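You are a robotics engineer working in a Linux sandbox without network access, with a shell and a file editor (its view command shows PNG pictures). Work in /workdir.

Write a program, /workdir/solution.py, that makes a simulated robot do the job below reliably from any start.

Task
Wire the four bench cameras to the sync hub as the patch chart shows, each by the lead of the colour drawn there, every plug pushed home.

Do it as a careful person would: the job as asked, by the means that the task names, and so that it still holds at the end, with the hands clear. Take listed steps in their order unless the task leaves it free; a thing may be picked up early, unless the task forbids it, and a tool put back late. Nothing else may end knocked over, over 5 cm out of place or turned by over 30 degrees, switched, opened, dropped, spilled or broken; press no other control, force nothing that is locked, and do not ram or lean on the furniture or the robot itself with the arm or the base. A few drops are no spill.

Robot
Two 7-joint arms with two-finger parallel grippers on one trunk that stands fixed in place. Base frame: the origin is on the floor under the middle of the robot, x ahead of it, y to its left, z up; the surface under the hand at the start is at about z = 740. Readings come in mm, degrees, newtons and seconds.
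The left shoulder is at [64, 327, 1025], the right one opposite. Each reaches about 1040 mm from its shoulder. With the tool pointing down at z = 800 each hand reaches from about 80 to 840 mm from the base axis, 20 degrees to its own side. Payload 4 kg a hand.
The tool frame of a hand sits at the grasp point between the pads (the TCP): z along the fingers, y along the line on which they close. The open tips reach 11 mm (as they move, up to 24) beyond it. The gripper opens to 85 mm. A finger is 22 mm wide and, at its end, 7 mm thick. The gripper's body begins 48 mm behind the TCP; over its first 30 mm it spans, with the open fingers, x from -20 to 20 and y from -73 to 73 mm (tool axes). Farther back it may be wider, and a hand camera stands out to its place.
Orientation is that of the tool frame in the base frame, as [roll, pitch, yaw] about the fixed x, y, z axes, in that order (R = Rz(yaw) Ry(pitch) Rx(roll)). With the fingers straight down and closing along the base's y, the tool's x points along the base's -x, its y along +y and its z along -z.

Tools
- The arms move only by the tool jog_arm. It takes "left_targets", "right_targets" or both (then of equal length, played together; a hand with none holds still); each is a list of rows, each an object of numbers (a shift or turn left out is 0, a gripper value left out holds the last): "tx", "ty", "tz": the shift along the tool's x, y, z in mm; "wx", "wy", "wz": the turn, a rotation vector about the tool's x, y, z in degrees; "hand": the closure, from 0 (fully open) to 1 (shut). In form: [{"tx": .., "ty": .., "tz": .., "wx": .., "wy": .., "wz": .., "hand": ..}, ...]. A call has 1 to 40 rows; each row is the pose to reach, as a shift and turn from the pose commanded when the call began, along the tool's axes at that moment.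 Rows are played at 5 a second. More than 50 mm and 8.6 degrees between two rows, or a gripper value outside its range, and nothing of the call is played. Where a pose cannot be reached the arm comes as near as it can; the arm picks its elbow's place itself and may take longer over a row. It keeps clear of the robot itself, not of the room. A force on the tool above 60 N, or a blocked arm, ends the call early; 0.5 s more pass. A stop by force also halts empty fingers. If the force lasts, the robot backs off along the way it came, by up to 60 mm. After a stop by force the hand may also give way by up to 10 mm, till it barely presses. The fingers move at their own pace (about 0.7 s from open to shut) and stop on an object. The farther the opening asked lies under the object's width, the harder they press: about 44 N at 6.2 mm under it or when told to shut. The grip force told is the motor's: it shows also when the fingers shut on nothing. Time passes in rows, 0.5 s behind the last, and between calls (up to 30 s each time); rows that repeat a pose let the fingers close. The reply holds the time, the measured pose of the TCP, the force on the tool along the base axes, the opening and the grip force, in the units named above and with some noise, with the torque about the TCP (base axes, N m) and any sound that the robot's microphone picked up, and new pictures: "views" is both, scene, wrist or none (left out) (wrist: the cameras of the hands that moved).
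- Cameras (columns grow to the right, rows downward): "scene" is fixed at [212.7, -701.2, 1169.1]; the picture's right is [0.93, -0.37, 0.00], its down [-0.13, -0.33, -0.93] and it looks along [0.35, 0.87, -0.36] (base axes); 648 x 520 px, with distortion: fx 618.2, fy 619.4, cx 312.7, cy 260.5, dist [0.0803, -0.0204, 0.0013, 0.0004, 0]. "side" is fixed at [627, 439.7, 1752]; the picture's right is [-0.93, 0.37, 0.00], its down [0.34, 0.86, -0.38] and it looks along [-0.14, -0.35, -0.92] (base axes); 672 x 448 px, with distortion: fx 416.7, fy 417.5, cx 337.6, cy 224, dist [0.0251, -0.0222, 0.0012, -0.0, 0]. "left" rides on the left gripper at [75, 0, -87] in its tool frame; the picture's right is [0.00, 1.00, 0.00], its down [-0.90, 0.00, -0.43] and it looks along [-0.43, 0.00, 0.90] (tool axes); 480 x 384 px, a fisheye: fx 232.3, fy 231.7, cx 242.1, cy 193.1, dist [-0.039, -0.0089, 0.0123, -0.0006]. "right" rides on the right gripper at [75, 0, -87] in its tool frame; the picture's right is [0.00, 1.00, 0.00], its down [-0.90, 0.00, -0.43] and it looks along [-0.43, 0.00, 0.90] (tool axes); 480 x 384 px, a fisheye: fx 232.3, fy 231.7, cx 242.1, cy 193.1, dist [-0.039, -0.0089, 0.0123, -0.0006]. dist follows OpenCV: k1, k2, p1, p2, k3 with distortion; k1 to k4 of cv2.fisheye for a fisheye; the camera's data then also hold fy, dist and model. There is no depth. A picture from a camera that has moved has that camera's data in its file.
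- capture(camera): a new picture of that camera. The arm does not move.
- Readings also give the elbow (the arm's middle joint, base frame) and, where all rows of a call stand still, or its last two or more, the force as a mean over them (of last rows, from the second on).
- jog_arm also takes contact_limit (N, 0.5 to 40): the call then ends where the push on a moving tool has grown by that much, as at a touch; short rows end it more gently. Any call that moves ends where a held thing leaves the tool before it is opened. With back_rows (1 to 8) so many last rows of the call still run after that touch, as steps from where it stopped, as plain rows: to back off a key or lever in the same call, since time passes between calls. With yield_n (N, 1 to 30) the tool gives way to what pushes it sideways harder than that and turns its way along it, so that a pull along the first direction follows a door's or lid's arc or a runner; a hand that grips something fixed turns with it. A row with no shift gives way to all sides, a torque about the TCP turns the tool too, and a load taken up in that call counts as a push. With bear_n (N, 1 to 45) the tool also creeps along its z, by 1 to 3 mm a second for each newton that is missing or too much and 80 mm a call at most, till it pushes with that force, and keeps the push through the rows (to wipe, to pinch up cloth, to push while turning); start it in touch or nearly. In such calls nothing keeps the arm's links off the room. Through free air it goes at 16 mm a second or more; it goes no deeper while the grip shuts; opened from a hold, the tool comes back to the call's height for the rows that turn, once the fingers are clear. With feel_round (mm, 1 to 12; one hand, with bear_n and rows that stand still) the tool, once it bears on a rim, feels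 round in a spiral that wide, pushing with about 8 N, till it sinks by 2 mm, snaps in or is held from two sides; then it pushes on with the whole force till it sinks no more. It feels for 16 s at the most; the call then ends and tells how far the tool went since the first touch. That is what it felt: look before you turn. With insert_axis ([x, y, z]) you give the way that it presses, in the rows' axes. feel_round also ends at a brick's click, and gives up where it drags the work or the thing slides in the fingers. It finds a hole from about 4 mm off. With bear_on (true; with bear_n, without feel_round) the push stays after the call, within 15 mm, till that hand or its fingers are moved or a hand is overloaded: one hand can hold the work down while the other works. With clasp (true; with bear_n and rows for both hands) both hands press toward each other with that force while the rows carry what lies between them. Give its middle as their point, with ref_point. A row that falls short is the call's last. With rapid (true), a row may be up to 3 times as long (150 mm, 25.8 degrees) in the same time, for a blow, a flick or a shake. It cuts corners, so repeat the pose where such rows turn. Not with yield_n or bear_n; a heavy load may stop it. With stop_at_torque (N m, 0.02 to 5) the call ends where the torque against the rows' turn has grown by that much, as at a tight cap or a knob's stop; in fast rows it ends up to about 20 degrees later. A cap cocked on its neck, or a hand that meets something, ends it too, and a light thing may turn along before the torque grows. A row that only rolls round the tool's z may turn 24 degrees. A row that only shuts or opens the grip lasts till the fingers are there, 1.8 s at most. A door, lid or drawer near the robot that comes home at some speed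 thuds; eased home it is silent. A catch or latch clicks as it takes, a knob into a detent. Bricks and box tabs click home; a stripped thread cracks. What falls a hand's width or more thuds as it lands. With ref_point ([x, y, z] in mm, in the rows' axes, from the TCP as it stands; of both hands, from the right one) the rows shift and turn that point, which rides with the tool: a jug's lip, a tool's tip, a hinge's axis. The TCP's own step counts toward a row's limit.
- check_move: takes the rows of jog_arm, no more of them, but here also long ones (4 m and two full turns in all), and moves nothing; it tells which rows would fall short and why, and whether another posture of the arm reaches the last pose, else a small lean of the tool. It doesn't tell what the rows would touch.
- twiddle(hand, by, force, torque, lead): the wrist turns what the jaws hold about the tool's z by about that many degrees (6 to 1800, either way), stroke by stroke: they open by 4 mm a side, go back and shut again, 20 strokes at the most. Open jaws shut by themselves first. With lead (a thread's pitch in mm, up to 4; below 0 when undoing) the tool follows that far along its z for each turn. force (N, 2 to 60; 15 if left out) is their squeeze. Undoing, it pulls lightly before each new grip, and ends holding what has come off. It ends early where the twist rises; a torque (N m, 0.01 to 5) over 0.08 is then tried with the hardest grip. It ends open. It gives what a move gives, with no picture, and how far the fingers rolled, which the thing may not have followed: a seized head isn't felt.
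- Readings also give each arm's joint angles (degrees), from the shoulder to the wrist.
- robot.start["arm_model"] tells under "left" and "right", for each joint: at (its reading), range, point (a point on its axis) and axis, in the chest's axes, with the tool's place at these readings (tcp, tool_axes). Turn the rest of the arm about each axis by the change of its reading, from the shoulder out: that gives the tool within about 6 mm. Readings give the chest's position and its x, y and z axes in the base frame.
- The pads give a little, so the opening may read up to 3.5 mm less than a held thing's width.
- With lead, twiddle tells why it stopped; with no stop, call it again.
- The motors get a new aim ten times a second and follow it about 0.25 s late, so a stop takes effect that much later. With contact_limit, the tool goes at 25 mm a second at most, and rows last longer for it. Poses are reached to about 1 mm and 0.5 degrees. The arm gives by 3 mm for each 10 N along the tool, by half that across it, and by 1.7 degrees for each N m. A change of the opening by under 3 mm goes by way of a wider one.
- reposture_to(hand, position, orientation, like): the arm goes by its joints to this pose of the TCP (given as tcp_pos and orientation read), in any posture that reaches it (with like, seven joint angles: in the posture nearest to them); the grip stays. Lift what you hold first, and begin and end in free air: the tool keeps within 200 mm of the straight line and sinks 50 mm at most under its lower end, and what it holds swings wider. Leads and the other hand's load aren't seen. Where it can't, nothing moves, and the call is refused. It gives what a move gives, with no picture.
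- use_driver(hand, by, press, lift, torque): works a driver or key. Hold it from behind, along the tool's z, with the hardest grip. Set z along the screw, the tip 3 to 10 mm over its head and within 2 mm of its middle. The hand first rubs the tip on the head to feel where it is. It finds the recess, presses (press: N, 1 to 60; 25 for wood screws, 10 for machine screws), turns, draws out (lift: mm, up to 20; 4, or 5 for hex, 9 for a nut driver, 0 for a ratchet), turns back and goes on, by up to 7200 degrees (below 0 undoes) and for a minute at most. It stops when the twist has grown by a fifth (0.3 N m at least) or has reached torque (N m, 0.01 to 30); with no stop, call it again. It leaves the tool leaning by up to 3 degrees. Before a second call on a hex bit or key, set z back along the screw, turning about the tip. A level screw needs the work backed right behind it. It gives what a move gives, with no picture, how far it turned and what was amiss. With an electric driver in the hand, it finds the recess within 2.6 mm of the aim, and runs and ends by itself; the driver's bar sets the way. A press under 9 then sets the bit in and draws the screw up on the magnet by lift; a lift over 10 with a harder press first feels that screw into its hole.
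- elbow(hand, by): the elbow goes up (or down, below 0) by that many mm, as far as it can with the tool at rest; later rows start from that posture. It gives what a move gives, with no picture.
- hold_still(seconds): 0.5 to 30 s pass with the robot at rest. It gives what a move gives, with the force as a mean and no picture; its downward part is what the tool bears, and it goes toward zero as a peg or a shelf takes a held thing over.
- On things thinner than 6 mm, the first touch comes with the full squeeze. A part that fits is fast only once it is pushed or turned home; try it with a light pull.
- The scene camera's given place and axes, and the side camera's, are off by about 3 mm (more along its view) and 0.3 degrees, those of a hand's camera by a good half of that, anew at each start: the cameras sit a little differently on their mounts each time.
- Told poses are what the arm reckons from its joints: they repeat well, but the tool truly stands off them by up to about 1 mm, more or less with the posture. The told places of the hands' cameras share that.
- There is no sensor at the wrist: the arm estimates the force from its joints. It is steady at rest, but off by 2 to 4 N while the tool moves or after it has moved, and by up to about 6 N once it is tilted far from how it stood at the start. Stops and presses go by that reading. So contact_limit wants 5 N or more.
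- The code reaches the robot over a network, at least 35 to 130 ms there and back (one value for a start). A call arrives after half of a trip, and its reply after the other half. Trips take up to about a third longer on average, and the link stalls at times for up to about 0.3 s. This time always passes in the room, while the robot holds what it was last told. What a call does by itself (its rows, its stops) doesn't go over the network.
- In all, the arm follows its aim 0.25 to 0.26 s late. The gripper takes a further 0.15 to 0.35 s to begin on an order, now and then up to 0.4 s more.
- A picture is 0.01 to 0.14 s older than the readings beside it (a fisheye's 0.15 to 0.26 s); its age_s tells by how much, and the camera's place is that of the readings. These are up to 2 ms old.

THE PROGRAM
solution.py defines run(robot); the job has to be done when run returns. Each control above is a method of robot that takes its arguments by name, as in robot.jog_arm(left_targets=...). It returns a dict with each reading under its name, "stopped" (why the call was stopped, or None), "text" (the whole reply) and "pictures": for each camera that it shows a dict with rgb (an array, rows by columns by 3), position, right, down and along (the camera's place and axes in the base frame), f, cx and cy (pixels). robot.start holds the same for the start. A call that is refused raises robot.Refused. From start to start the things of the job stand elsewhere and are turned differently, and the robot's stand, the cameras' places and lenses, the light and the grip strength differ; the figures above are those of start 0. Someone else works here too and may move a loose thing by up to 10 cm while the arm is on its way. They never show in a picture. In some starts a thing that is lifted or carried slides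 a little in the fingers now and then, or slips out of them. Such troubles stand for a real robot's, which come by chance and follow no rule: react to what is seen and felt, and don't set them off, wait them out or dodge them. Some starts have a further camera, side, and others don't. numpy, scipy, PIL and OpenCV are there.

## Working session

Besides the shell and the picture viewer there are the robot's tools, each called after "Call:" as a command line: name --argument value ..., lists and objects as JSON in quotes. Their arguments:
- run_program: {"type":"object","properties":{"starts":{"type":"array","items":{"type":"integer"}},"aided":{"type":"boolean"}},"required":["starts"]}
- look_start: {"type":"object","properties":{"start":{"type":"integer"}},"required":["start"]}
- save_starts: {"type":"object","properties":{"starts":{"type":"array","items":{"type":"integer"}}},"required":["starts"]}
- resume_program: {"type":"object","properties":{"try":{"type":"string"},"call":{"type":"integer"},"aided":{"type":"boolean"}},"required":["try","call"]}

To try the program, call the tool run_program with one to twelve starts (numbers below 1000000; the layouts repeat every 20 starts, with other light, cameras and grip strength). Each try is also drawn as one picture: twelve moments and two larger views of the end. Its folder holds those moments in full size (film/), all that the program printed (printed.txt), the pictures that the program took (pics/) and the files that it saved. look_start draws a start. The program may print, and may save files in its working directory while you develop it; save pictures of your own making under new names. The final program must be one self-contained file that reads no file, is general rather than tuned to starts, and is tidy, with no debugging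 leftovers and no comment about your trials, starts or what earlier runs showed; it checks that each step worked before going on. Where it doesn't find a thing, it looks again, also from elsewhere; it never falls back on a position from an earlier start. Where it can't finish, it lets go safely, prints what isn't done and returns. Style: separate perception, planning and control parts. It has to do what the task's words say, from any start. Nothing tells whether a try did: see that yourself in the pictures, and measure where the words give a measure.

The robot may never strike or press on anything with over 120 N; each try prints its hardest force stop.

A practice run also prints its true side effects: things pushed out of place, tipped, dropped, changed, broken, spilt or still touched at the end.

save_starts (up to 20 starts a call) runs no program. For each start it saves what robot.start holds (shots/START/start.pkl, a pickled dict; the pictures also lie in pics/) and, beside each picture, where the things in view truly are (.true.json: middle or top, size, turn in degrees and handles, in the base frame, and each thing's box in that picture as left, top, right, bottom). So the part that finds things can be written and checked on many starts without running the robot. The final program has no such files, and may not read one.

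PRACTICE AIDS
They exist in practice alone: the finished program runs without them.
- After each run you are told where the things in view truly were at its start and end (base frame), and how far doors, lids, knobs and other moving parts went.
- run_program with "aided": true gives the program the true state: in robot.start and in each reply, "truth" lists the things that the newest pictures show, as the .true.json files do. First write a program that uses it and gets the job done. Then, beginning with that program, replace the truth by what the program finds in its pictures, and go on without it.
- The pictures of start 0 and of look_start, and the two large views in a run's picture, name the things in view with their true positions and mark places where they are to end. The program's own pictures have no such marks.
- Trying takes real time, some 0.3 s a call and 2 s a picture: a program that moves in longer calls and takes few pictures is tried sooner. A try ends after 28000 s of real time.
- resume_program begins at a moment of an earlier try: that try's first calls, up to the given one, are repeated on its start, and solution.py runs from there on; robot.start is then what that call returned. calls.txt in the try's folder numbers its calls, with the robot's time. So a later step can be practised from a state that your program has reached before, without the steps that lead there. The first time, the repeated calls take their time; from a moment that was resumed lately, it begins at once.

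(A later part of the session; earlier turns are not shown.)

```bash
cd /workdir && cat parts/65_order.py parts/70_arm.py
```

```text
# ======================================================================================
# Planning: the order of the moves
# ======================================================================================

CABLE_LENGTH = 440.0  # between the boots
MAX_SPAN = 405.0  # plugs farther apart than this drag each other
LEFT, RIGHT = 0, 1


def resting_place(end, spot, other, limit):
    """A plug's place at a spot, headed as its cable would turn it, to the nearest 15 degrees."""
    outward = 1 if end == LEFT else -1
    dx, dy = (spot[0] - other[0]) * outward, (spot[1] - other[1]) * outward
    yaw = math.degrees(math.atan2(-dx, dy)) + outward * 0.27 * max(math.hypot(dx, dy) - 200, 0)
    return (*spot, 15 * round(max(-limit, min(yaw, limit)) / 15))


@dataclass(frozen=True)
class Lead:
    """For a lead's left and right plug: its socket, its place and whether it is in that socket.

    The left plug gets the left socket, so that the cable neither twists nor loops.
    """

    colour: str
    sockets: tuple
    places: tuple
    seated: tuple

    def after(self, end, place, seated):
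        """The lead once a plug is at a place; the cable turns the other plug if that is loose."""
        other, other_seated = self.places[1 - end], self.seated[1 - end]
        if not other_seated:
            other = resting_place(1 - end, other[:2], place, 75)
        order = 1 if end == LEFT else -1
        return replace(self, places=(place, other)[::order], seated=(seated, other_seated)[::order])

    def allows(self, end, place):
        """Whether one plug can go to a place while the other stays where it is."""
        other = self.places[1 - end]
        in_order = (place[1] - other[1]) * (1 if end == LEFT else -1) > 30
        return in_order and 70 < math.dist(place[:2], other[:2]) < MAX_SPAN


@dataclass(frozen=True)
class Move:
    """A hand takes one end of a lead to its socket, or else lays it down at a spot."""

    colour: str
    end: int
    side: str
    grip: Grip
    spot: tuple
    socket: str


def along_plugs(places, distances):
    """Points, as x + iy, at so many mm ahead of the fronts of plugs at places."""
    places = np.asarray(places, float)
    return places[..., :1] + 1j * places[..., 1:2] + np.exp(1j * np.radians(places[..., 2:])) * distances


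def lead_courses(places):
    """Points, as x + iy, along leads that bend as little as they can between their two plugs."""
    places = np.asarray(places, float)
    plugs = along_plugs(places, np.linspace(NOSE_LENGTH, -BODY_LENGTH - BOOT_LENGTH, 4))
    first, last = np.radians(places[:, LEFT, 2:]), np.radians(places[:, RIGHT, 2:])
    share = (np.arange(24) + 0.5) / 24
    bends = np.sin(np.pi * np.outer([1, 2], share))
    heading = first + np.pi + (last - first + np.pi) * share
    for _ in range(10):
        steps = np.exp(1j * heading) * CABLE_LENGTH / len(share)
        miss = plugs[:, RIGHT, -1:] - plugs[:, LEFT, -1:] - steps.sum(axis=1, keepdims=True)
        effect = 1j * steps @ bends.T
        normal = (effect[:, :, None].conj() * effect[:, None]).real + 1000 * np.eye(2)
        amounts = np.linalg.solve(normal, (effect.conj() * miss).real[..., None])[..., 0]
        heading = heading + np.clip(amounts, -0.5, 0.5) @ bends
    return np.hstack([plugs[:, LEFT], plugs[:, LEFT, -1:] + steps.cumsum(axis=1), plugs[:, RIGHT]])


def likely_cover(courses, middles):
    """From 0 to 1: how likely leads along courses lie in the way of taking plugs."""
    return np.clip((55 - np.abs(courses - middles).min(axis=-1)) / 35, 0, 1)


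@dataclass
class Outlook:
    """The bench after some moves; cover[lead, end, other] tells how another lead hides a plug."""

    leads: tuple
    courses: np.ndarray
    cover: np.ndarray
    moves: tuple = ()
    cost: float = 0.0
    estimate: float = 0.0


class Planner:
    """Searches for few moves that seat all plugs and lay no cable over a plug that is still loose.

    A plug that no one hand can take to its socket is first laid down where the other reaches it.
    """

    BEAM, SPOTS_KEPT, COVER_COST = 60, 4, 3.0
    SPOTS = list(itertools.product((-80, -120, -160, -195), range(-400, 401, 32)))
    TILT_COSTS = {15: 0.0, 5: 0.15, -5: 0.3, -15: 0.4}
    ZONE = 130.0  # how far beyond the hub's middle a hand may go

    def __init__(self, reaches, bench, sockets):
        """sockets gives, by name, each socket's place and the sides that know it closely."""
        self.reaches, self.bench, self.sockets = reaches, bench, sockets
        self.setbacks = {}

    def note_setback(self, move):
        key = (move.colour, move.end, move.side, move.grip.tilt)
        self.setbacks[key] = self.setbacks.get(key, 0) + 1

    @lru_cache(maxsize=None)
    def _grips(self, place, askews=(0,), height=BODY_HEIGHT / 2):
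        """The grips with which the hands reach a plug at a place, by (side, tilt)."""
        plug, found = self.bench.plug_at(place, height), {}
        for (side, reach), tilt, askew in itertools.product(self.reaches.items(), self.TILT_COSTS, askews):
            if (side, tilt) in found or reach.sign * place[1] < -self.ZONE or (tilt < 0 and place[0] > -70):
                continue
            grip = Grip(tilt, askew * reach.sign)
            if reach.reaches(self.bench.frame, grip.on(plug), grip.on(plug).moved(HOVER * UP)):
                found[side, tilt] = grip
        return found

    @lru_cache(maxsize=None)
    def _ways(self, start, spot=None, socket=None):
        """The sides and grips that take a plug from a place to a spot or into a socket."""
        if socket:
            place, sides = self.sockets[socket]
            ends = [way for way in self._grips(place, height=SOCKET_HEIGHT) if way[0] in sides]
        else:
            ends = self._grips(spot)
        return [(side, grip) for (side, tilt), grip in self._grips(start, (0, 10, 20, -20)).items()
                if (side, tilt) in ends]

    def _moves_left(self, lead):
        loose = [end for end in (LEFT, RIGHT) if not lead.seated[end]]
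        direct = [end for end in loose if self._ways(lead.places[end], socket=lead.sockets[end])]
        ready = len(loose) < 2 or any(lead.allows(end, self.sockets[lead.sockets[end]][0]) for end in direct)
        way = sum(abs(lead.places[end][1] - self.sockets[lead.sockets[end]][0][1]) for end in loose)
        return len(loose) + 1.2 * max(len(loose) - len(direct), not ready) + way / 1000

    def _options(self, lead, end):
        """Each move of one plug, with the lead after it, its cost and the moves then left."""
        def way_cost(way):
            side, grip = way
            setbacks = self.setbacks.get((lead.colour, end, side, grip.tilt), 0)
            return self.TILT_COSTS[grip.tilt] + 0.01 * abs(grip.askew) + 0.4 * setbacks

        socket = lead.sockets[end]
        targets = [(self.sockets[socket][0], socket)]
        targets += [(resting_place(end, spot, lead.places[1 - end], 45), None) for spot in self.SPOTS]
        options = []
        for place, socket in targets:
            spot = None if socket else place
            allowed = lead.allows(end, place) or (socket and lead.seated[1 - end])
            ways = self._ways(lead.places[end], spot, socket) if allowed else []
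            if ways:
                way, after = min(ways, key=way_cost), lead.after(end, place, bool(socket))
                span = math.dist(*(place[:2] for place in after.places))
                cost = 1 + way_cost(way) + (0 if socket else 0.2) + max(span - 300, 0) / 150
                options.append((Move(lead.colour, end, *way, spot, socket), after, cost,
                                self._moves_left(after)))
        return options

    def _followers(self, outlook, index, end, options, courses):
        """The outlooks after the most promising moves of one plug."""
        moves, afters, costs, moves_left = zip(*options)
        others = [lead for k, lead in enumerate(outlook.leads) if k != index]
        middles = along_plugs([lead.places for lead in outlook.leads], -BODY_LENGTH / 2)
        moved = along_plugs([after.places[end] for after in afters], -BODY_LENGTH / 2)
        cover = np.repeat(outlook.cover[None], len(moves), axis=0)
        cover[:, :, :, index] = likely_cover(courses[:, None, None], middles)
        cover[:, index, end] = likely_cover(outlook.courses, moved[:, None])
        cover[:, index, :, index] = 0
        seated = np.repeat([[lead.seated for lead in outlook.leads]], len(moves), axis=0)
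        seated[:, index] = [after.seated for after in afters]
        cover[seated] = 0

        overhang = np.maximum(-300 - courses.real.min(axis=1), 0) / 100
        costs = outlook.cost + np.array(costs) + overhang + self.COVER_COST * outlook.cover[index, end].max()
        lasting = np.where(seated.all(axis=2), 1.0, 0.4)[:, None, None]
        estimates = (costs + moves_left + sum(map(self._moves_left, others))
                     + self.COVER_COST * (cover * lasting).max(axis=3).sum(axis=(1, 2)))
        for k in {0, *np.argsort(estimates)[:self.SPOTS_KEPT]}:
            leads, all_courses = list(outlook.leads), outlook.courses.copy()
            leads[index], all_courses[index] = afters[k], courses[k]
            yield Outlook(tuple(leads), all_courses, cover[k], outlook.moves + (moves[k],), costs[k], estimates[k])

    def _varied(self, outlooks):
        """The most promising outlooks, with only a few that have moved the same plugs."""
        groups = {}
        for outlook in sorted(outlooks, key=lambda o: o.estimate):
            group = groups.setdefault(frozenset((m.colour, m.end, m.socket) for m in outlook.moves), {})
            if len(group) < 3:
                group.setdefault(outlook.leads, outlook)
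        kept = [outlook for group in groups.values() for outlook in group.values()]
        return sorted(kept, key=lambda o: o.estimate)[:self.BEAM]

    def plan(self, leads, cover):
        """The moves of the best plan found, which may stop short of the whole job."""
        @lru_cache(maxsize=None)
        def options(lead, end):
            found = self._options(lead, end)
            return found and (found, lead_courses([after.places for _, after, _, _ in found]))

        def progress(outlook):
            return -sum(sum(lead.seated) for lead in outlook.leads), outlook.cost

        best = Outlook(tuple(leads), lead_courses([lead.places for lead in leads]), cover)
        beam = [best]
        for _ in range(4 * len(leads)):
            followers = [follower for outlook in beam for index, lead in enumerate(outlook.leads)
                         for end in (LEFT, RIGHT) if not lead.seated[end] and options(lead, end)
                         for follower in self._followers(outlook, index, end, *options(lead, end))]
            best = min([best] + followers, key=progress)
            bound = best.cost if all(all(lead.seated) for lead in best.leads) else np.inf
            beam = self._varied([f for f in followers if f.estimate < bound])
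        return best.moves


# ======================================================================================
# Control: one arm
# ======================================================================================

WORK_POSTURE = [-10, 20, -40, 90, 15, 75, 150]


class Setback(Exception):
    """A step failed in a way that a new look and a new plan may mend."""


class Stuck(Exception):
    """The job can't go on."""


def closure(opening):
    return float(np.interp(opening, [0, 15, 26, 43, 60, 85], [1, 0.82, 0.7, 0.5, 0.3, 0]))


class Arm:
    """Moves one hand by poses in the base frame and takes its pictures."""

    def __init__(self, robot, side):
        self.robot, self.side, self.sign = robot, side, SIDES[side]
        self.reply = robot.start
        self.reach = Reach(robot.start, side)
        self.calibration = Calibration()
        self.sounds = []
        self.shut = False

    def _call(self, control, **arguments):
        reply = getattr(self.robot, control)(**arguments)
        self.reply = {**self.reply, **reply}
        self.sounds += [line for line in reply["text"].splitlines() if line.startswith("heard")]
        return not reply["stopped"]

    def _reading(self, name):
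        return self.reply[f"{self.side}_{name}"]

    @property
    def pose(self):
        return Pose(np.array(self._reading("tcp_pos"), float), turn("xyz", self._reading("orientation")))

    @property
    def force(self):
        return np.array(self._reading("contact_force"), float)

    @property
    def joints(self):
        return np.array(self._reading("joint angles"), float)

    @property
    def elbow(self):
        return np.array(self._reading("elbow"), float)

    @property
    def opening(self):
        return float(self._reading("width"))

    def _rows(self, path, step, spin):
        rows, start, back = [], self.pose, self.pose.inverse()
        for goal in path:
            distance, angle = start.gap(goal)
            count = int(max(1, np.ceil(distance / step), np.ceil(angle / spin)))
            for k in range(1, count + 1):
                row = back @ start.toward(goal, k / count)
                values = [*row.p, *Rotation.from_matrix(row.R).as_rotvec(degrees=True)]
                rows.append(dict(zip(("tx", "ty", "tz", "wx", "wy", "wz"), map(float, values))))
            start = goal
        return rows

    def _play(self, rows, **options):
        return self._call("jog_arm", **{f"{self.side}_targets": rows}, **options)

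    def move(self, *path, step=40.0, spin=8.0, opening=None, rest=0, **options):
        """Go through the poses; returns whether the call ran to its end."""
        rows = self._rows(path, step, spin)
        rows += [dict(rows[-1]) for _ in range(rest)]
        if opening is not None:
            for row in rows:
                row["hand"] = closure(opening)
        return self._play(rows, **options)

    def go(self, *path, **options):
        """Move through free air, and make sure that the hand got there."""
        if not self.move(*path, **options):
            raise Setback(f"the {self.side} hand was stopped: {self.reply['stopped']}")
        distance, angle = self.pose.gap(path[-1])
        if distance > 8 or angle > 5:
            raise Setback(f"the {self.side} hand fell short of its goal")

    def settle(self, goal, tolerance=1.0):
        """Take out what the motors left of the way to a pose."""
        for _ in range(3):
            distance, angle = self.pose.gap(goal)
            if distance + 0.5 * angle < tolerance:
                break
            self.move(goal, rest=1)

    def grip(self, opening):
        self.shut = opening == 0
        self._play([{"hand": closure(opening)}] * 3)

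    def unwind(self):
        """Take the posture with the elbow up and the wrist in mid range, unless the arm has it."""
        if self.joints[1] < 0 or self.joints[6] < 0:
            self._call("reposture_to", hand=self.side, position=self.pose.p.tolist(),
                       orientation=[180, 0, 180], like=WORK_POSTURE)

    def look(self):
        self._call("capture", camera=self.side)
        return View(self.reply["pictures"][self.side], self.pose, self.opening).correct(self.calibration.mount)

    def look_from(self, tool, opening=None):
        if self.pose.gap(tool)[0] > 5 or opening is not None:
            self.move(tool, opening=opening, rest=2)
        return self.look()
```

```bash
cd /workdir && cat parts/75_hand.py parts/80_job.py
```

```text
# ======================================================================================
# Control: handling a plug
# ======================================================================================


class Hand(Arm):
    """Takes a plug from the table, and pushes it into a socket or lays it down."""

    LIFT = 52.0  # carries a plug over the plugs and cables that are in their sockets
    SLIP = 2.5  # a plug that has slid more than this in the fingers is taken anew
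    RELEASE = 19.5  # an opening that keeps the fingers off the neighbouring plugs
    AIMS = [(0, 0), (0, 2.5), (0, -2.5), (2.5, 0), (-2.5, 0), (0, 5), (0, -5)]

    def __init__(self, robot, side):
        super().__init__(robot, side)
        self.colour = None
        self.held = None  # the held plug's pose in the tool frame
        self.advance = None  # where the picture showed its front when it was taken

    @property
    def bench(self):
        return BenchMap(self.calibration.fixtures["hub"])

    def socket(self, name):
        """A socket's pose as this arm reckons it: a camera's by its letter, a port's by number."""
        fixtures = self.calibration.fixtures
        return fixtures.get(name) if name in LETTERS else fixtures["hub"].shifted(y=-port_offset(int(name)))

    def pick(self, colour, plug, grip, seated):
        plug = self._sight(colour, plug, grip, seated)
        self._take(colour, plug, grip.on(plug))
        self.advance = plug_advance(self.look(), colour, self.pose @ self.held)
        if self.advance is None:
            raise Setback(f"the {colour} plug doesn't show between the fingers")
        room = min(0.0, -35 - self.bench.place(plug)[0])
        self._carry(self.pose.moved(self.LIFT * UP + room * self.bench.frame.R[:, 0]), step=18)

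    def _sight(self, colour, plug, grip, seated):
        """Stop over a plug and return where it lies now."""
        for _ in range(2):
            self.go(grip.on(plug).moved(HOVER * UP), opening=grip.opening, rest=2)
            found = [pose for _, pose in find_plugs(self.look(), colour, self.bench, seated)]
            nearest = min(found, key=lambda pose: sum(pose.gap(plug)), default=None)
            distance, angle = nearest.gap(plug) if nearest else (np.inf, np.inf)
            if distance > 25 or angle > 20:
                raise Setback(f"the {colour} plug isn't where it was")
            plug = nearest
            if distance < 8 and angle < 8:
                break
        return plug

    def _take(self, colour, plug, tool):
        """Lower the open fingers round a plug and shut them."""
        self.go(tool.moved(22 * UP))
        self.move(tool, step=8, contact_limit=10)
        above = self.pose.p[2] - tool.p[2]
        if above > 5.5:
            raise Setback(f"something is in the fingers' way at the {colour} plug")
        self.settle(tool.moved(max(above, 0) * UP), 1.2)
        self.grip(0)
        if abs(self.opening - BODY_WIDTH) > 0.9:
            raise Setback(f"the fingers shut at {self.opening} mm, not on the {colour} plug's sides")
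        between = Pose.level([*self.pose.p[:2], plug.p[2]], self.pose.yaw)
        middle = between.local(plug.world([-BODY_LENGTH / 2, 0, 0]))[0]
        self.colour, self.held = colour, self.pose.inverse() @ between.shifted(x=middle + BODY_LENGTH / 2)

    def _carry(self, *path, step=25, **options):
        try:
            self.go(*path, step=step, **options)
        finally:
            if self.opening < BODY_HEIGHT - 3:
                self.held = None
        if self.held is None:
            raise Setback(f"the {self.colour} plug slipped out of the fingers")

    def put_down(self, place):
        tool = self.bench.plug_at(place) @ self.held.inverse()
        self._carry(tool.moved(self.LIFT * UP), tool.moved(15 * UP))
        self.move(tool, step=5, contact_limit=8)
        self.withdraw()

    def withdraw(self):
        """Open the fingers and rise clear of the leads."""
        if self.shut:
            self.grip(max(self.RELEASE, self.opening + 4.5))
        self.held = None
        if self.pose.p[2] < SOCKET_Z + 70:
            back = -unit(self.pose.R[:, 1] @ turn("z", 90))
            self.move(self.pose.moved(25 * UP + 4 * back), self.pose.moved(70 * UP + 30 * back), step=18, rest=2)

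    def plug_in(self, socket):
        """Put the held plug into a socket, let go of it and see that it is home."""
        ahead, home = socket.R[:, 0], socket @ self.held.inverse()
        self._carry(home.moved(17 * UP - 80 * ahead), home.moved(6 * UP - 34 * ahead), rest=2)
        advance = plug_advance(self.look(), self.colour, self.pose @ self.held)
        if advance is None or abs(advance - self.advance) > self.SLIP:
            raise Setback(f"the {self.colour} plug has slid in the fingers")
        if not any(self._enter(socket.shifted(y=y, z=z)) for y, z in self.AIMS):
            raise Setback(f"the {self.colour} plug doesn't go into its socket")
        self.withdraw()
        self.see_home(self.colour, socket, self.look())

    def _depth(self, socket):
        return socket.local((self.pose @ self.held).p)[0]

    def _enter(self, aim):
        """Try the nose at one aim; push on if it goes in, else draw back."""
        ahead, home = aim.R[:, 0], aim @ self.held.inverse()
        before = home.moved(-(NOSE_LENGTH + 4) * ahead)
        self._carry(before, step=10)
        self.settle(before)
        start = self.pose
        self.sounds.clear()
        self.move(home.moved(-2 * ahead), step=3, contact_limit=14)
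        if self._depth(aim) > 4 - NOSE_LENGTH:
            guided = self.pose.p - start.p
            if self._push(aim, guided - ahead * (guided @ ahead)):
                return True
            advance = plug_advance(self.look(), self.colour, aim.shifted(x=-7))
            if advance is not None and advance - 7 > 4 - NOSE_LENGTH:
                return True
            self._carry(before.moved(-12 * ahead), step=5)
            raise Setback(f"the {self.colour} plug gave way before its socket")
        self._carry(self.pose.moved(-6 * ahead))
        return False

    def _push(self, socket, sideways=0.0):
        """Push the held plug into its socket; returns whether the latch was heard."""
        beyond = (14 - self._depth(socket)) * socket.R[:, 0]
        self.move(self.pose.moved(beyond + sideways), step=2.5, contact_limit=20)
        return any("snap" in sound for sound in self.sounds)

    def see_home(self, colour, socket, view):
        """Take hold of a plug again and push it for as long as it shows a gap to its socket."""
        for last in (False, False, True):
            advance = plug_advance(view, colour, socket.shifted(x=-4))
            if advance is not None and advance - 4 > -3.2:
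                return
            if advance is None or last:
                raise Setback(f"the {colour} plug isn't home")
            plug = socket.shifted(x=advance - 4)
            self.go(Grip().on(plug).moved(70 * UP), opening=self.RELEASE + 2)
            self._take(colour, plug, Grip().on(plug))
            self._push(socket)
            self.withdraw()
            view = self.look()


# ======================================================================================
# Control: the job
# ======================================================================================


class Station:
    """Both hands at the bench; one works while the other waits high up on its own side."""

    def __init__(self, robot):
        self.hands = {side: Hand(robot, side) for side in SIDES}
        self.hub = None

    def vantage(self, hand, back, out, up, tilt=0.0, yaw=0.0):
        """The tool pose that puts a hand's camera so far before, beside and above the hub's ports."""
        return tool_for_camera(self.hub.world([-back, out * hand.sign, up]), self.hub.yaw + yaw * hand.sign, tilt)

    def waiting_pose(self, hand):
        return self.vantage(hand, 200, 300, 330)

    def park(self, hand):
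        if hand.pose.gap(self.waiting_pose(hand))[0] > 5:
            hand.move(self.waiting_pose(hand), rest=2)

    def use(self, side):
        for hand in self.hands.values():
            if hand.side != side:
                self.park(hand)
        return self.hands[side]

    def look(self, side, *vantage, opening=None):
        hand = self.use(side)
        return hand.look_from(self.vantage(hand, *vantage), opening)


class Survey:
    """Finds the hub, the cameras and the chart's wiring, looking from more places if it must."""

    def __init__(self, station):
        self.station = station

    @staticmethod
    def _look_until(what, rounds, find):
        views = []
        for new_views in rounds:
            views += new_views
            for some in (new_views, views):
                found = find(some)
                if found:
                    return found
        raise Stuck(f"{what} could not be made out")

    def find_hub(self):
        def find(views):
            score, hub = hub_pattern().search(views, Pose.level([640, 0, SOCKET_Z]), 220, 360,
                                              (-12, -6, 0, 6, 12))[0]
            return score > 0.5 and hub

        hands = sorted(self.station.hands.values(), key=lambda hand: hand.sign * hand.pose.p[1])
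        rounds = ([hand.look_from(tool_for_camera([x, y * hand.sign, z], 0, tilt), FULL_OPENING) for hand in hands]
                  for x, y, z, tilt in ((350, 170, 1080, 28), (420, 140, 1020, 25), (330, 260, 1020, 25)))
        return self._look_until("the hub", rounds, find)

    def _sides(self):
        """The sides, beginning with the one whose hand can make room for the other."""
        return sorted(SIDES, key=lambda side: SIDES[side] * self.station.hub.p[1])

    def find_cameras(self):
        def find(views):
            found = camera_pattern().search(views, self.station.hub, 30, 420, (0,), count=len(LETTERS))
            if len(found) < len(LETTERS) or found[-1][0] < 0.4:
                return None
            poses = [Pose.level(pose.p, self.station.hub.yaw) for _, pose in found]
            cameras, worst = assign_letters(views, poses, camera_pattern)
            return worst > 0.3 and cameras

        rounds = ([self.station.look(side, *vantage) for side in self._sides() for vantage in vantages]
                  for vantages in ([(190, 230, 190, 20)], [(170, 310, 140, 15), (170, 170, 140, 15)]))
        return self._look_until("the cameras", rounds, find)

    def read_wiring(self):
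        def find(views):
            around = Pose.level(self.station.hub.world([220, 0, CHART_Z - SOCKET_Z]), self.station.hub.yaw)
            score, chart = chart_pattern().search(views, around, 100, 200, np.arange(-24, 25, 8))[0]
            return score > 0.55 and read_chart(views, chart)

        rounds = ([self.station.look(side, *vantage)]
                  for vantage in ((130, 130, 330, 58, -5), (110, 60, 300, 62), (170, 150, 320, 55, -10))
                  for side in self._sides()[::-1])
        return self._look_until("the chart", rounds, find)

    def calibrate(self, side, cameras):
        """Let a hand look closely at the hub and at the cameras on its side."""
        station, hand = self.station, self.station.hands[side]
        outs = {letter: hand.sign * station.hub.local(pose.p)[1] for letter, pose in cameras.items()}
        own = {letter: cameras[letter] for letter in sorted(cameras, key=outs.get, reverse=True) if outs[letter] > 0}
        for back, up in ((165, 105), (150, 125)):
            vantages = [(back, outs[letter], up, 15) for letter in own]
            vantages += [(back, 15, up, 15), (back - 25, -15, up + 45, 8, 25)]
            hand.calibration.views += [station.look(side, *vantage) for vantage in vantages]
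            if hand.calibration.fit({"hub": station.hub, **own}) < 0.3 and set(own) <= set(hand.calibration.fixtures):
                return
        raise Stuck(f"the sockets could not be made out with the {side} hand")

    def run(self):
        """Returns the wiring, as {letter: (colour, port)}."""
        for hand in self.station.hands.values():
            hand.unwind()
        self.station.hub = self.find_hub()
        self.station.use(self._sides()[1])
        cameras = self.find_cameras()
        wiring = self.read_wiring()
        for side in self._sides()[::-1]:
            self.calibrate(side, cameras)
        self.station.hub = self.station.hands["left"].calibration.fixtures["hub"]
        return wiring


class Job:
    """Looks at the bench, plans, makes the plan's first move, and so on till all plugs are home."""

    MOST_MOVES = 45
    VANTAGES = ((200, 300, 330), (190, 90, 230), (240, 380, 230), (290, 200, 260))

    def __init__(self, station, wiring):
        self.station, self.hands = station, station.hands
        self.bench = BenchMap(station.hub)
        self.sockets, known = {}, {}
        for letter, (colour, port) in wiring.items():
            for name in (letter, str(port)):
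                sides = [side for side, hand in self.hands.items() if hand.socket(name)]
                known[name] = (self.bench.place(self.hands[sides[0]].socket(name)), sides)
            self.sockets[colour] = tuple(sorted((letter, str(port)), key=lambda name: -known[name][0][1]))
        self.known = known
        self.planner = Planner({side: hand.reach for side, hand in self.hands.items()}, self.bench, known)
        self.home = set()

    def undone(self):
        return [f"the {colour} lead to {'camera' if name in LETTERS else 'port'} {name}"
                for colour, names in self.sockets.items() for name in names if name not in self.home]

    def _socket_pose(self, name):
        return self.hands[self.known[name][1][0]].socket(name)

    def _seated_poses(self, lead):
        return [self._socket_pose(name) for name, seated in zip(lead.sockets, lead.seated) if seated]

    def _lead(self, colour, views):
        """A lead as the pictures show it, or None if a plug of it doesn't show."""
        names = self.sockets[colour]
        seated = tuple(shows_plug(views, colour, self._socket_pose(name)) for name in names)
        self.home -= {name for name, there in zip(names, seated) if not there}
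        lead = Lead(colour, names, tuple(self.known[name][0] for name in names), seated)
        found = [] if all(seated) else distinct_plugs(
            [find for view in views for find in find_plugs(view, colour, self.bench, self._seated_poses(lead))])
        loose = [pose for _, pose in found[:seated.count(False)]]
        if len(loose) < seated.count(False):
            return None
        leftward = sum(pose.R[:, 1] for pose in loose) + self.bench.frame.R[:, 1]
        loose.sort(key=lambda pose: pose.p @ leftward)
        return replace(lead, places=tuple(place if there else self.bench.place(loose.pop())
                                          for place, there in zip(lead.places, seated)))

    def _look_at_bench(self):
        """The leads that show, and how each of them covers the others' loose plugs."""
        views, leads = [], {}
        for vantage in self.VANTAGES:
            views += [self.station.look(side, *vantage) for side in SIDES]
            leads = {colour: leads.get(colour) or self._lead(colour, views) for colour in self.sockets}
            if all(leads.values()):
                break
        leads = [lead for lead in leads.values() if lead]
        cover = np.zeros((len(leads), 2, len(leads)))
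        for index, end, other in np.ndindex(cover.shape):
            if other != index and not leads[index].seated[end]:
                plug = self.bench.plug_at(leads[index].places[end])
                view = min(views, key=lambda v: np.linalg.norm(v.pose.p - plug.p))
                cover[index, end, other] = plug_cover(view, leads[other].colour, plug)
        return leads, cover

    def _make(self, move, lead):
        hand = self.station.use(move.side)
        place = lead.places[move.end]
        try:
            hand.pick(lead.colour, self.bench.plug_at(place), move.grip, self._seated_poses(lead))
            if move.socket:
                hand.plug_in(hand.socket(move.socket))
                self.home.add(move.socket)
            else:
                hand.put_down(move.spot)
        except Setback as setback:
            print(f"Setback: {setback}.")
            self.planner.note_setback(move)
            self._free(hand, place)

    @staticmethod
    def _free(hand, place):
        """Lay down what a hand still holds, and take the hand clear."""
        try:
            if hand.held:
                hand.put_down(place)
        except Setback as setback:
            print(f"Setback: {setback}.")
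        hand.withdraw()

    def _inspect(self):
        """Look closely at every plug in its socket, and push home any that isn't."""
        self.home.clear()
        for side, hand in self.hands.items():
            for colour, name in ((colour, name) for colour, names in self.sockets.items() for name in names):
                out = hand.sign * self.known[name][0][1]
                if out > 0:
                    try:
                        hand.see_home(colour, hand.socket(name),
                                      self.station.look(side, 150, out, 165, 15, opening=2 * Hand.RELEASE))
                        self.home.add(name)
                    except Setback as setback:
                        print(f"Setback: {setback}.")
                        hand.withdraw()

    def run(self):
        for _ in range(self.MOST_MOVES):
            leads, cover = self._look_at_bench()
            if len(leads) == len(self.sockets) and all(all(lead.seated) for lead in leads):
                self._inspect()
                if not self.undone():
                    return
                continue
            moves = self.planner.plan(leads, cover) if leads else ()
            if not moves:
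                raise Stuck("no plug that is still loose is in sight and in reach")
            self._make(moves[0], next(lead for lead in leads if lead.colour == moves[0].colour))
        raise Stuck("too many moves have failed")


def run(robot):
    station, job = Station(robot), None
    try:
        job = Job(station, Survey(station).run())
        job.run()
    except (Stuck, robot.Refused) as reason:
        print(f"Giving up: {reason}.")
    for hand in station.hands.values():
        if station.hub:
            hand.withdraw()
            station.park(hand)
    undone = job.undone() if job else ["all four leads"]
    print("Not done: " + ", ".join(undone) + "." if undone else "All four cameras are wired as the chart shows.")
```

```bash
cd /workdir && cat parts/40_calib.py dev/dbg_save.py dev/lib.py dev/sc.py dev/t14.py; ls runs runs/010* | head -50
```

```text
def read_chart(views, chart):
    """The wiring that the chart draws, as {letter: (colour, port)}, or None if it isn't plain."""
    boxes, worst = assign_letters(views, [chart.shifted(y=-u) for u in CHART_BOXES], chart_letter_pattern)
    lean = np.radians(CHART_LEAN)

    def colour_at(pose, heights):
        points = pose.world([[[v * np.sin(lean), y, v * np.cos(lean)] for v in heights]
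                             for y in np.arange(-10, 10.1)])
        amounts = dict.fromkeys(HUES, 0.0)
        for view, colour in itertools.product(views, HUES):
            mask, seen = view.sample(view.mask(colour), points)
            amounts[colour] = max(amounts[colour], (mask * seen).mean())
        best = max(amounts, key=amounts.get)
        return best if amounts[best] > 0.06 else None

    ports = {colour_at(chart.shifted(y=-port_offset(port, CHART_PORT_PITCH)), range(8, 22)): port
             for port in range(1, PORT_COUNT + 1)}
    colours = {letter: colour_at(box, range(103, 116)) for letter, box in boxes.items()}
    if worst < 0.3 or set(colours.values()) != set(HUES) or not set(HUES) <= set(ports):
        return None
    return {letter: (colour, ports[colour]) for letter, colour in sorted(colours.items())}


# ======================================================================================
# Perception: how a hand's camera sits, and where the sockets are for that hand
# ======================================================================================


def rectangle_lines(y, size, sign):
    """The sides of a rectangle on a fixture's front; bright outside (sign 1) or inside (-1)."""
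    w, h = size[0] / 2, size[1] / 2
    return [line for s in (1, -1) for line in (
        ([0, y + s * w, 2 - h], [0, y + s * w, h - 2], [0, s * sign, 0]),
        ([0, y + 2 - w, s * h], [0, y + w - 2, s * h], [0, 0, s * sign]))]


def fixture_edges(name):
    if name == "hub":
        return Edges.of([line for port in range(1, PORT_COUNT + 1)
                         for line in rectangle_lines(-port_offset(port), PORT_SIZE, 1)], 3.0)
    return Edges.of(rectangle_lines(0, FRAME_OUTER, -1) + rectangle_lines(0, FRAME_INNER, 1))


def finger_edges():
    """The outline of the open pads as the hand's camera sees them, in the tool frame."""
    tip, far, near, end, inner, outer = 11.0, -11.0, 9.3, 10.1, 42.6, 49.8
    return Edges.of([line for s in (1, -1) for line in (
        ([far, s * inner, tip - 32], [far, s * inner, tip - 5], [0, -s, 0]),
        ([far + 5, s * inner, tip], [near - 3, s * inner, tip], [0, -s, 0]),
        ([near, s * (inner + 2), end], [near, s * (outer - 2), end], [0, 0, 1]),
        ([11, s * outer, tip - 7], [11, s * outer, tip - 4], [0, s, 0]))], 0.8)


class Calibration:
    """Fits a hand camera's mounting error and the fixtures' poses to that hand's pictures.

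    The open fingers tie the camera to the tool; the sockets, seen from several places, tie it to
    the bench. The poses are in the frame that this arm reckons in, so its own errors drop out.
    """

    RANGE = 290.0

    def __init__(self):
        self.views = []
        self.mount = np.zeros(6)
        self.fixtures = {}

    def _shows(self, view, pose):
        offset = pose.local(view.pose.p)
        return np.linalg.norm(offset) < self.RANGE and abs(offset[1]) < 0.9 * abs(offset[0])

    def fit(self, rough):
        """Refine from rough fixture poses; returns the typical miss in pixels."""
        for name, pose in rough.items():
            views = [view.correct(self.mount) for view in self.views if self._shows(view, pose)]
            if views and name not in self.fixtures:
                pattern = hub_pattern() if name == "hub" else camera_pattern(name)
                self.fixtures[name] = Pose.level(pattern.polish(views, pose)[1].p, pose.yaw)
        names = list(self.fixtures)
        edges = {name: fixture_edges(name) for name in names}
        backlit = np.max([view.gray for view in self.views], axis=0)
        start = np.concatenate([self.mount, [self.fixtures["hub"].p[2], 0, 0, 0]]
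                               + [[*self.fixtures[n].p[:2], self.fixtures[n].yaw] for n in names])

        def unpack(values):
            for view in self.views:
                view.correct(values[:6])
            return {name: Pose.level([x, y, values[6]], yaw)
                    for name, (x, y, yaw) in zip(names, values[10:].reshape(-1, 3))}

        def misses(values, sightings, fingers):
            poses = unpack(values)
            bloom = dict(zip(("fingers", "hub", "camera"), values[7:10]))
            parts = [s.misses(poses[name]) + bloom.get(name, bloom["camera"]) for name, s in sightings]
            parts += [(s.misses(s.view.tool) + bloom["fingers"]) / np.sqrt(len(fingers)) for s in fingers]
            priors = [values[:3] * 0.1, values[3:6] * 0.5, [(values[6] - SOCKET_Z) * 0.2],
                      values[7:10] * 0.1, (values[15::3] - values[12]) * 0.3]
            return np.concatenate(parts + priors)

        for reach in (7, 4, 2, 2):
            poses = unpack(start)
            fingers = [Sighting(view, backlit, finger_edges(), view.tool, reach + 2) for view in self.views]
            sightings = [(name, Sighting(view, view.gray, edges[name], poses[name], min(reach, 4), view.clear))
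                         for name in names for view in self.views if self._shows(view, poses[name])]
            result = least_squares(misses, start, args=(sightings, fingers), loss="soft_l1", f_scale=0.3)
            start = result.x
        self.mount, self.fixtures = start[:6], unpack(start)
        return float(np.median(np.abs(result.fun)))


import pickle as _pk, builtins as _bi, traceback as _tb
_n=[0]
LOG=open('log.txt','w',buffering=1)
np.set_printoptions(precision=1,suppress=True,linewidth=200)
def log(*a): _bi.print(*a,file=LOG)
def print(*a): _bi.print(*a); log('PRINT',*a)
_look=Arm.look
def _look2(self):
    v=_look(self); _n[0]+=1; v.n=_n[0]
    _pk.dump(dict(pic=dict(self.reply['pictures'][self.side]),tool=(self.pose.p,self.pose.R),opening=self.opening,mount=self.calibration.mount,side=self.side,truth=self.reply.get('truth'),t=self.reply['t']),open(f'v{_n[0]:03d}.pkl','wb'))
    log('   look',_n[0],self.side)
    return v
Arm.look=_look2
_call=Arm._call; _c=[0]
def _call2(self,control,**o):
    ok=_call(self,control,**o); _c[0]+=1
    extra=[l[:110] for l in self.reply['text'].split('\n') if l.strip() and not l.startswith(('t:','left_','right_','chest','right joints','left joints'))]
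    P=self.pose
    if control!='capture':
        log('  ',f'#{_c[0]}',self.side[0],self.reply['t'],len(o.get(self.side+'_targets',[])),P.p,round(P.yaw,1),'F',self.force,'w',self.opening,'E',self.elbow.round().astype(int).tolist(),'j',self.joints.round().astype(int).tolist(),*[k for k in o if 'targets' not in k],*extra)
    elif any('heard' in l for l in extra): log('   ',*[l for l in extra if 'heard' in l])
    return ok
Arm._call=_call2
def _mv(m): return f"{m.colour[0]}{'LR'[m.end]}{m.side[0]}{'' if m.grip==Grip(15,0) else (m.grip.tilt,m.grip.askew)}>{m.socket or m.spot}".replace(' ','')
_plan=Planner.plan
def _plan2(self,leads,cover):
    log('SCENE',' '.join(f"{l.colour[0]}:"+'|'.join('*' if s else ','.join(map(str,p)) for p,s in zip(l.places,l.seated)) for l in leads),'cover',[f"{leads[i].colour[0]}{'LR'[e]}<{leads[j].colour[0]}{cover[i,e,j]:.1f}" for i,e,j in np.argwhere(cover>0)])
    r=_plan(self,leads,cover); log('PLAN',*map(_mv,r)); return r
Planner.plan=_plan2
_adv=plug_advance
def plug_advance(v,c,p):
    r=_adv(v,c,p); log('   advance',c,r if r is None else round(r,1)); return r
_dep=Hand._depth
def _dep2(self,s):
    log('   depth',s.local((self.pose@self.held).p)); return _dep(self,s)
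Hand._depth=_dep2
_sr=Survey.run
def _sr2(self):
    r=_sr(self); log('SURVEY',r,self.station.hub.p,round(self.station.hub.yaw,1))
    _pk.dump({s:(h.calibration.mount,{k:(p.p,p.R) for k,p in h.calibration.fixtures.items()}) for s,h in self.station.hands.items()},open('cal.pkl','wb'))
    return r
Survey.run=_sr2
_run=run
def run(robot):
    try: _run(robot)
    except Exception: log(_tb.format_exc()); raise
import sys,glob,pickle,time,json,os
src=''.join(open(f).read() for f in sorted(glob.glob('/workdir/parts/*.py')))
open('/tmp/sol_mod.py','w').write(src)
sys.path.insert(0,'/tmp')
from sol_mod import *
np.set_printoptions(precision=2,suppress=True,linewidth=170)
def lv(run,n,corr=True):
    d=pickle.load(open(f'/workdir/runs/{run}/v{n:03d}.pkl','rb'))
    v=View(d['pic'],Pose(*d['tool']),d['opening'])
    if corr: v.correct(d['mount'])
    v.side=d['side'];v.truth=d.get('truth');v.opening=d['opening'];v.t=d['t'];v.n=n
    return v
def allv(run): return [lv(run,int(os.path.basename(f)[1:4])) for f in sorted(glob.glob(f'/workdir/runs/{run}/v[0-9]*.pkl'))]
def save(name,ims,cols=4,sc=1):
    ims=[cv2.resize(np.ascontiguousarray(i),None,fx=sc,fy=sc,interpolation=cv2.INTER_CUBIC) if sc!=1 else i for i in ims]
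    ims=[np.repeat(i[...,None],3,2) if i.ndim==2 else i for i in ims]
    h=max(i.shape[0] for i in ims);w=max(i.shape[1] for i in ims)
    ims=[np.pad(np.clip(i,0,255).astype(np.uint8),((0,h-i.shape[0]),(0,w-i.shape[1]),(0,0))) for i in ims]
    while len(ims)%cols: ims.append(ims[0]*0)
    cv2.imwrite(f'/workdir/view/{name}.png',np.vstack([np.hstack(ims[i:i+cols]) for i in range(0,len(ims),cols)])[...,::-1])
def plug_truth(things):
    out=[]
    for t in things:
        if t['name'].endswith('plug'):
            P=Pose.level(t['centre'],t['yaw']+90); out.append((t['name'].split()[0],P.shifted(x=12.5),t['tilt']))
    return out
def start_truth(s):
    seen={}
    for f in glob.glob(f'/workdir/shots/{s%20}/pics/*.true.json'):
        for t in json.load(open(f))['things']: seen[(t['name'],tuple(t['centre']))]=t
    return plug_truth(seen.values())
def rough7(s): return {k:Pose(*p) for k,p in pickle.load(open('/workdir/dev/rough7.pkl','rb'))[s].items()}
def crop(v,P,img=None,r=22,sc=8,draw=()):
    c=v.project(P).round().astype(int); o=c-r
    im=np.pad(v.rgb if img is None else np.repeat(np.clip(img,0,255)[...,None],3,2).astype(np.uint8),((r,r),(r,r),(0,0)))[c[1]:c[1]+2*r,c[0]:c[0]+2*r]
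    im=cv2.resize(im,None,fx=sc,fy=sc,interpolation=cv2.INTER_CUBIC)
    for pose,col in draw:
        for piece in PLUG_PIECES:
            q=((v.project(pose.world(piece))-o+.5)*sc-.5).astype(np.int32)
            cv2.polylines(im,[cv2.convexHull(q)],True,col,1)
    return im[::-1,::-1]
def mosaic(views,hub,res=1.25,z=3):
    xs=np.arange(30,-380,-res);ys=np.arange(500,-500,-res)
    X,Y=np.meshgrid(xs,ys,indexing='ij');P=np.stack([X+hub[0],Y+hub[1],0*X+740+z],-1)
    tot=0;w=1e-9
    for v in views:
        rgb=v.rgb.astype(np.float32);rgb=rgb/np.median(rgb[v.clear>0],0)*170
        im,seen=v.sample(rgb,P);k=seen*(300/np.linalg.norm(P-v.pose.p,axis=-1))**40*1e9
        tot=tot+im*k[...,None];w=w+k
    return np.ascontiguousarray(np.clip(tot/w[...,None],0,255).astype(np.uint8))
def scenes(run):
    L=open(f'/workdir/runs/{run}/log.txt').read().split('\n');out=[];looks=[]
    for l in L:
        if l.startswith('   look'): looks.append(int(l.split()[1]))
        if l.startswith('SCENE'): out.append(looks[-2:])
    return out
from lib import *
run=sys.argv[1]; cal=pickle.load(open(f'../runs/{run}/cal.pkl','rb')); hub=cal['left'][1]['hub'][0]
a,b=(int(sys.argv[2]),int(sys.argv[3])) if len(sys.argv)>2 else (0,99)
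L=open(f'/workdir/runs/{run}/log.txt').read().split('\n');looks=[];S=[]
for l in L:
    if l.startswith('   look'): looks.append(int(l.split()[1]))
    if l.startswith('PLAN'): S.append([list(looks),' '.join(l.split()[1:2])]);looks=[]
    if l.startswith('PRINT Setback') and S: S[-1][1]+=' !'
S.append([looks,'end'])
ims=[]
for k,(ns,txt) in list(enumerate(S))[a:b]:
    V=[lv(run,n) for n in ns[-10:]]; V=[v for v in V if v.pose.p[2]>1100 and v.pose.R[2,2]<-.85][-2:]
    if not V: continue
    im=mosaic(V,hub,2.1);cv2.putText(im,f'{k} v{V[0].n} {txt}',(3,188),0,.5,(200,0,200),2);ims.append(im)
save('a',ims,4)
from lib import *
H=pickle.load(open('hubs.pkl','rb'))
SOCK={'A':310,'B':190,'C':-190,'D':-310,**{str(k):-port_offset(k) for k in range(1,7)}}
W={'yellow':('A','3'),'red':('B','5'),'green':('2','C'),'blue':('4','D')}
def setup(s):
    st=pickle.load(open(f'../shots/{s}/start.pkl','rb'))
    B=BenchMap(Pose.level([*H[s],SOCKET_Z]))
    P=Planner({k:Reach(st,k) for k in SIDES},B,{n:((0,y,0),['left','right'] if n not in LETTERS else ['left' if y>0 else 'right']) for n,y in SOCK.items()})
    T=start_truth(s);leads=[]
    for c in HUES:
        ps=sorted([B.place(p) for cc,p,_ in T if cc==c],key=lambda q:-q[1])
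        leads.append(Lead(c,W[c],tuple(ps),(False,False)))
    return P,leads
if __name__=='__main__':
  for s in range(20):
    P,leads=setup(s)
    C=lead_courses([l.places for l in leads]); M=along_plugs([l.places for l in leads],-12.5)
    d=np.abs(C[None,None]-M[:,:,None]).min(-1); cover=np.clip((25-d)/10,0,1)
    for k in range(4): cover[k,:,k]=0
    t=time.time(); mv=P.plan(leads,cover)
    print(s,H[s].round(),f'{time.time()-t:.1f}s',' '.join(f"{m.colour[0]}{'LR'[m.end]}{m.side[0]}{'' if m.grip==Grip(15,0) else (m.grip.tilt,m.grip.askew)}>{m.socket or m.spot}".replace(' ','') for m in mv))
runs:
002_start0
003_start0
004_start0
005_start0
005_start19
006_start0
006_start1
006_start2
006_start3
006_start4
006_start5
006_start6
006_start7
006_start8
006_start9
007_start10
007_start11
007_start12
007_start13
007_start14
007_start15
007_start16
007_start17
007_start18
007_start19
007_start4
007_start7
008_start10
009_start10
010_start0
010_start16

runs/010_start0:
cal.pkl
calls.txt
film
film.png
log.txt
pics
printed.txt
solution.py
v001.pkl
v002.pkl
v003.pkl
v004.pkl
v005.pkl
v006.pkl
v007.pkl
v008.pkl
```

View /workdir/start0/pics/000_side.png

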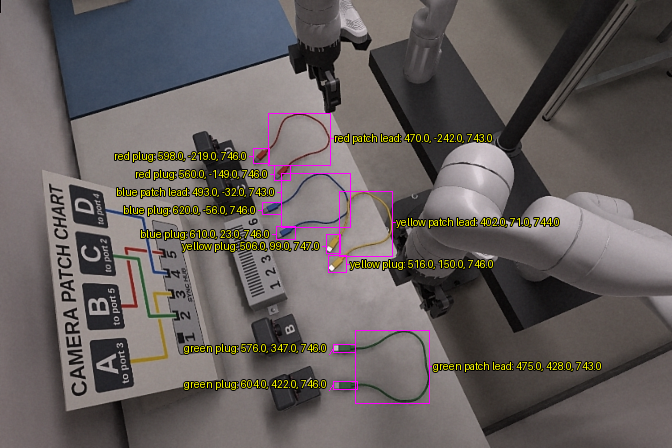

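```bash
cd /workdir/dev && python3 sc.py 010_start0 && cp ../view/a.png ../view/s0.png && python3 sc.py 010_start16 0 20 && cp ../view/a.png ../view/s16.png; grep -E "^(PLAN|PRINT)" ../runs/010_start0/log.txt | cut -c1-200
```

```text
PLAN yRl>3 gRl>(-195,16,-45) gLl>2 yLl>A gRr>C bLl>4 rLr>(-195,80,45) rRr>5 bRr>D rLl>B
PLAN gRl>(-195,-16,-45) gLl>2 yLl>A gRr>C bLl>4 rLr>(-195,80,45) rRr>5 bRr>D rLl>B
PLAN gLl>2 yLl>A gRr>C bLl>4 rLr>(-195,80,45) rRr>5 bRr>D rLl>B
PLAN yLl>A rLr>(-195,80,45) gRr>C bLl>4 rRr>5 bRr>D rLl>B
PLAN rLr>(-195,48,45) gRr>C bLl>4 rRr>5 bRr>D rLl>B
PLAN bLl>4 rRr>5 bRr>D rLl>B gRr>C
PLAN rRr>5 bRr>D rLl>B gRr>C
PLAN bRr>D gRr>C rLl>B
PLAN gRr>C rLl>B
PLAN rLl>B
PRINT Setback: the red plug has slid in the fingers.
PLAN rLl(5,0)>B gRr>C
PLAN gRr>C
PRINT All four cameras are wired as the chart shows.
```

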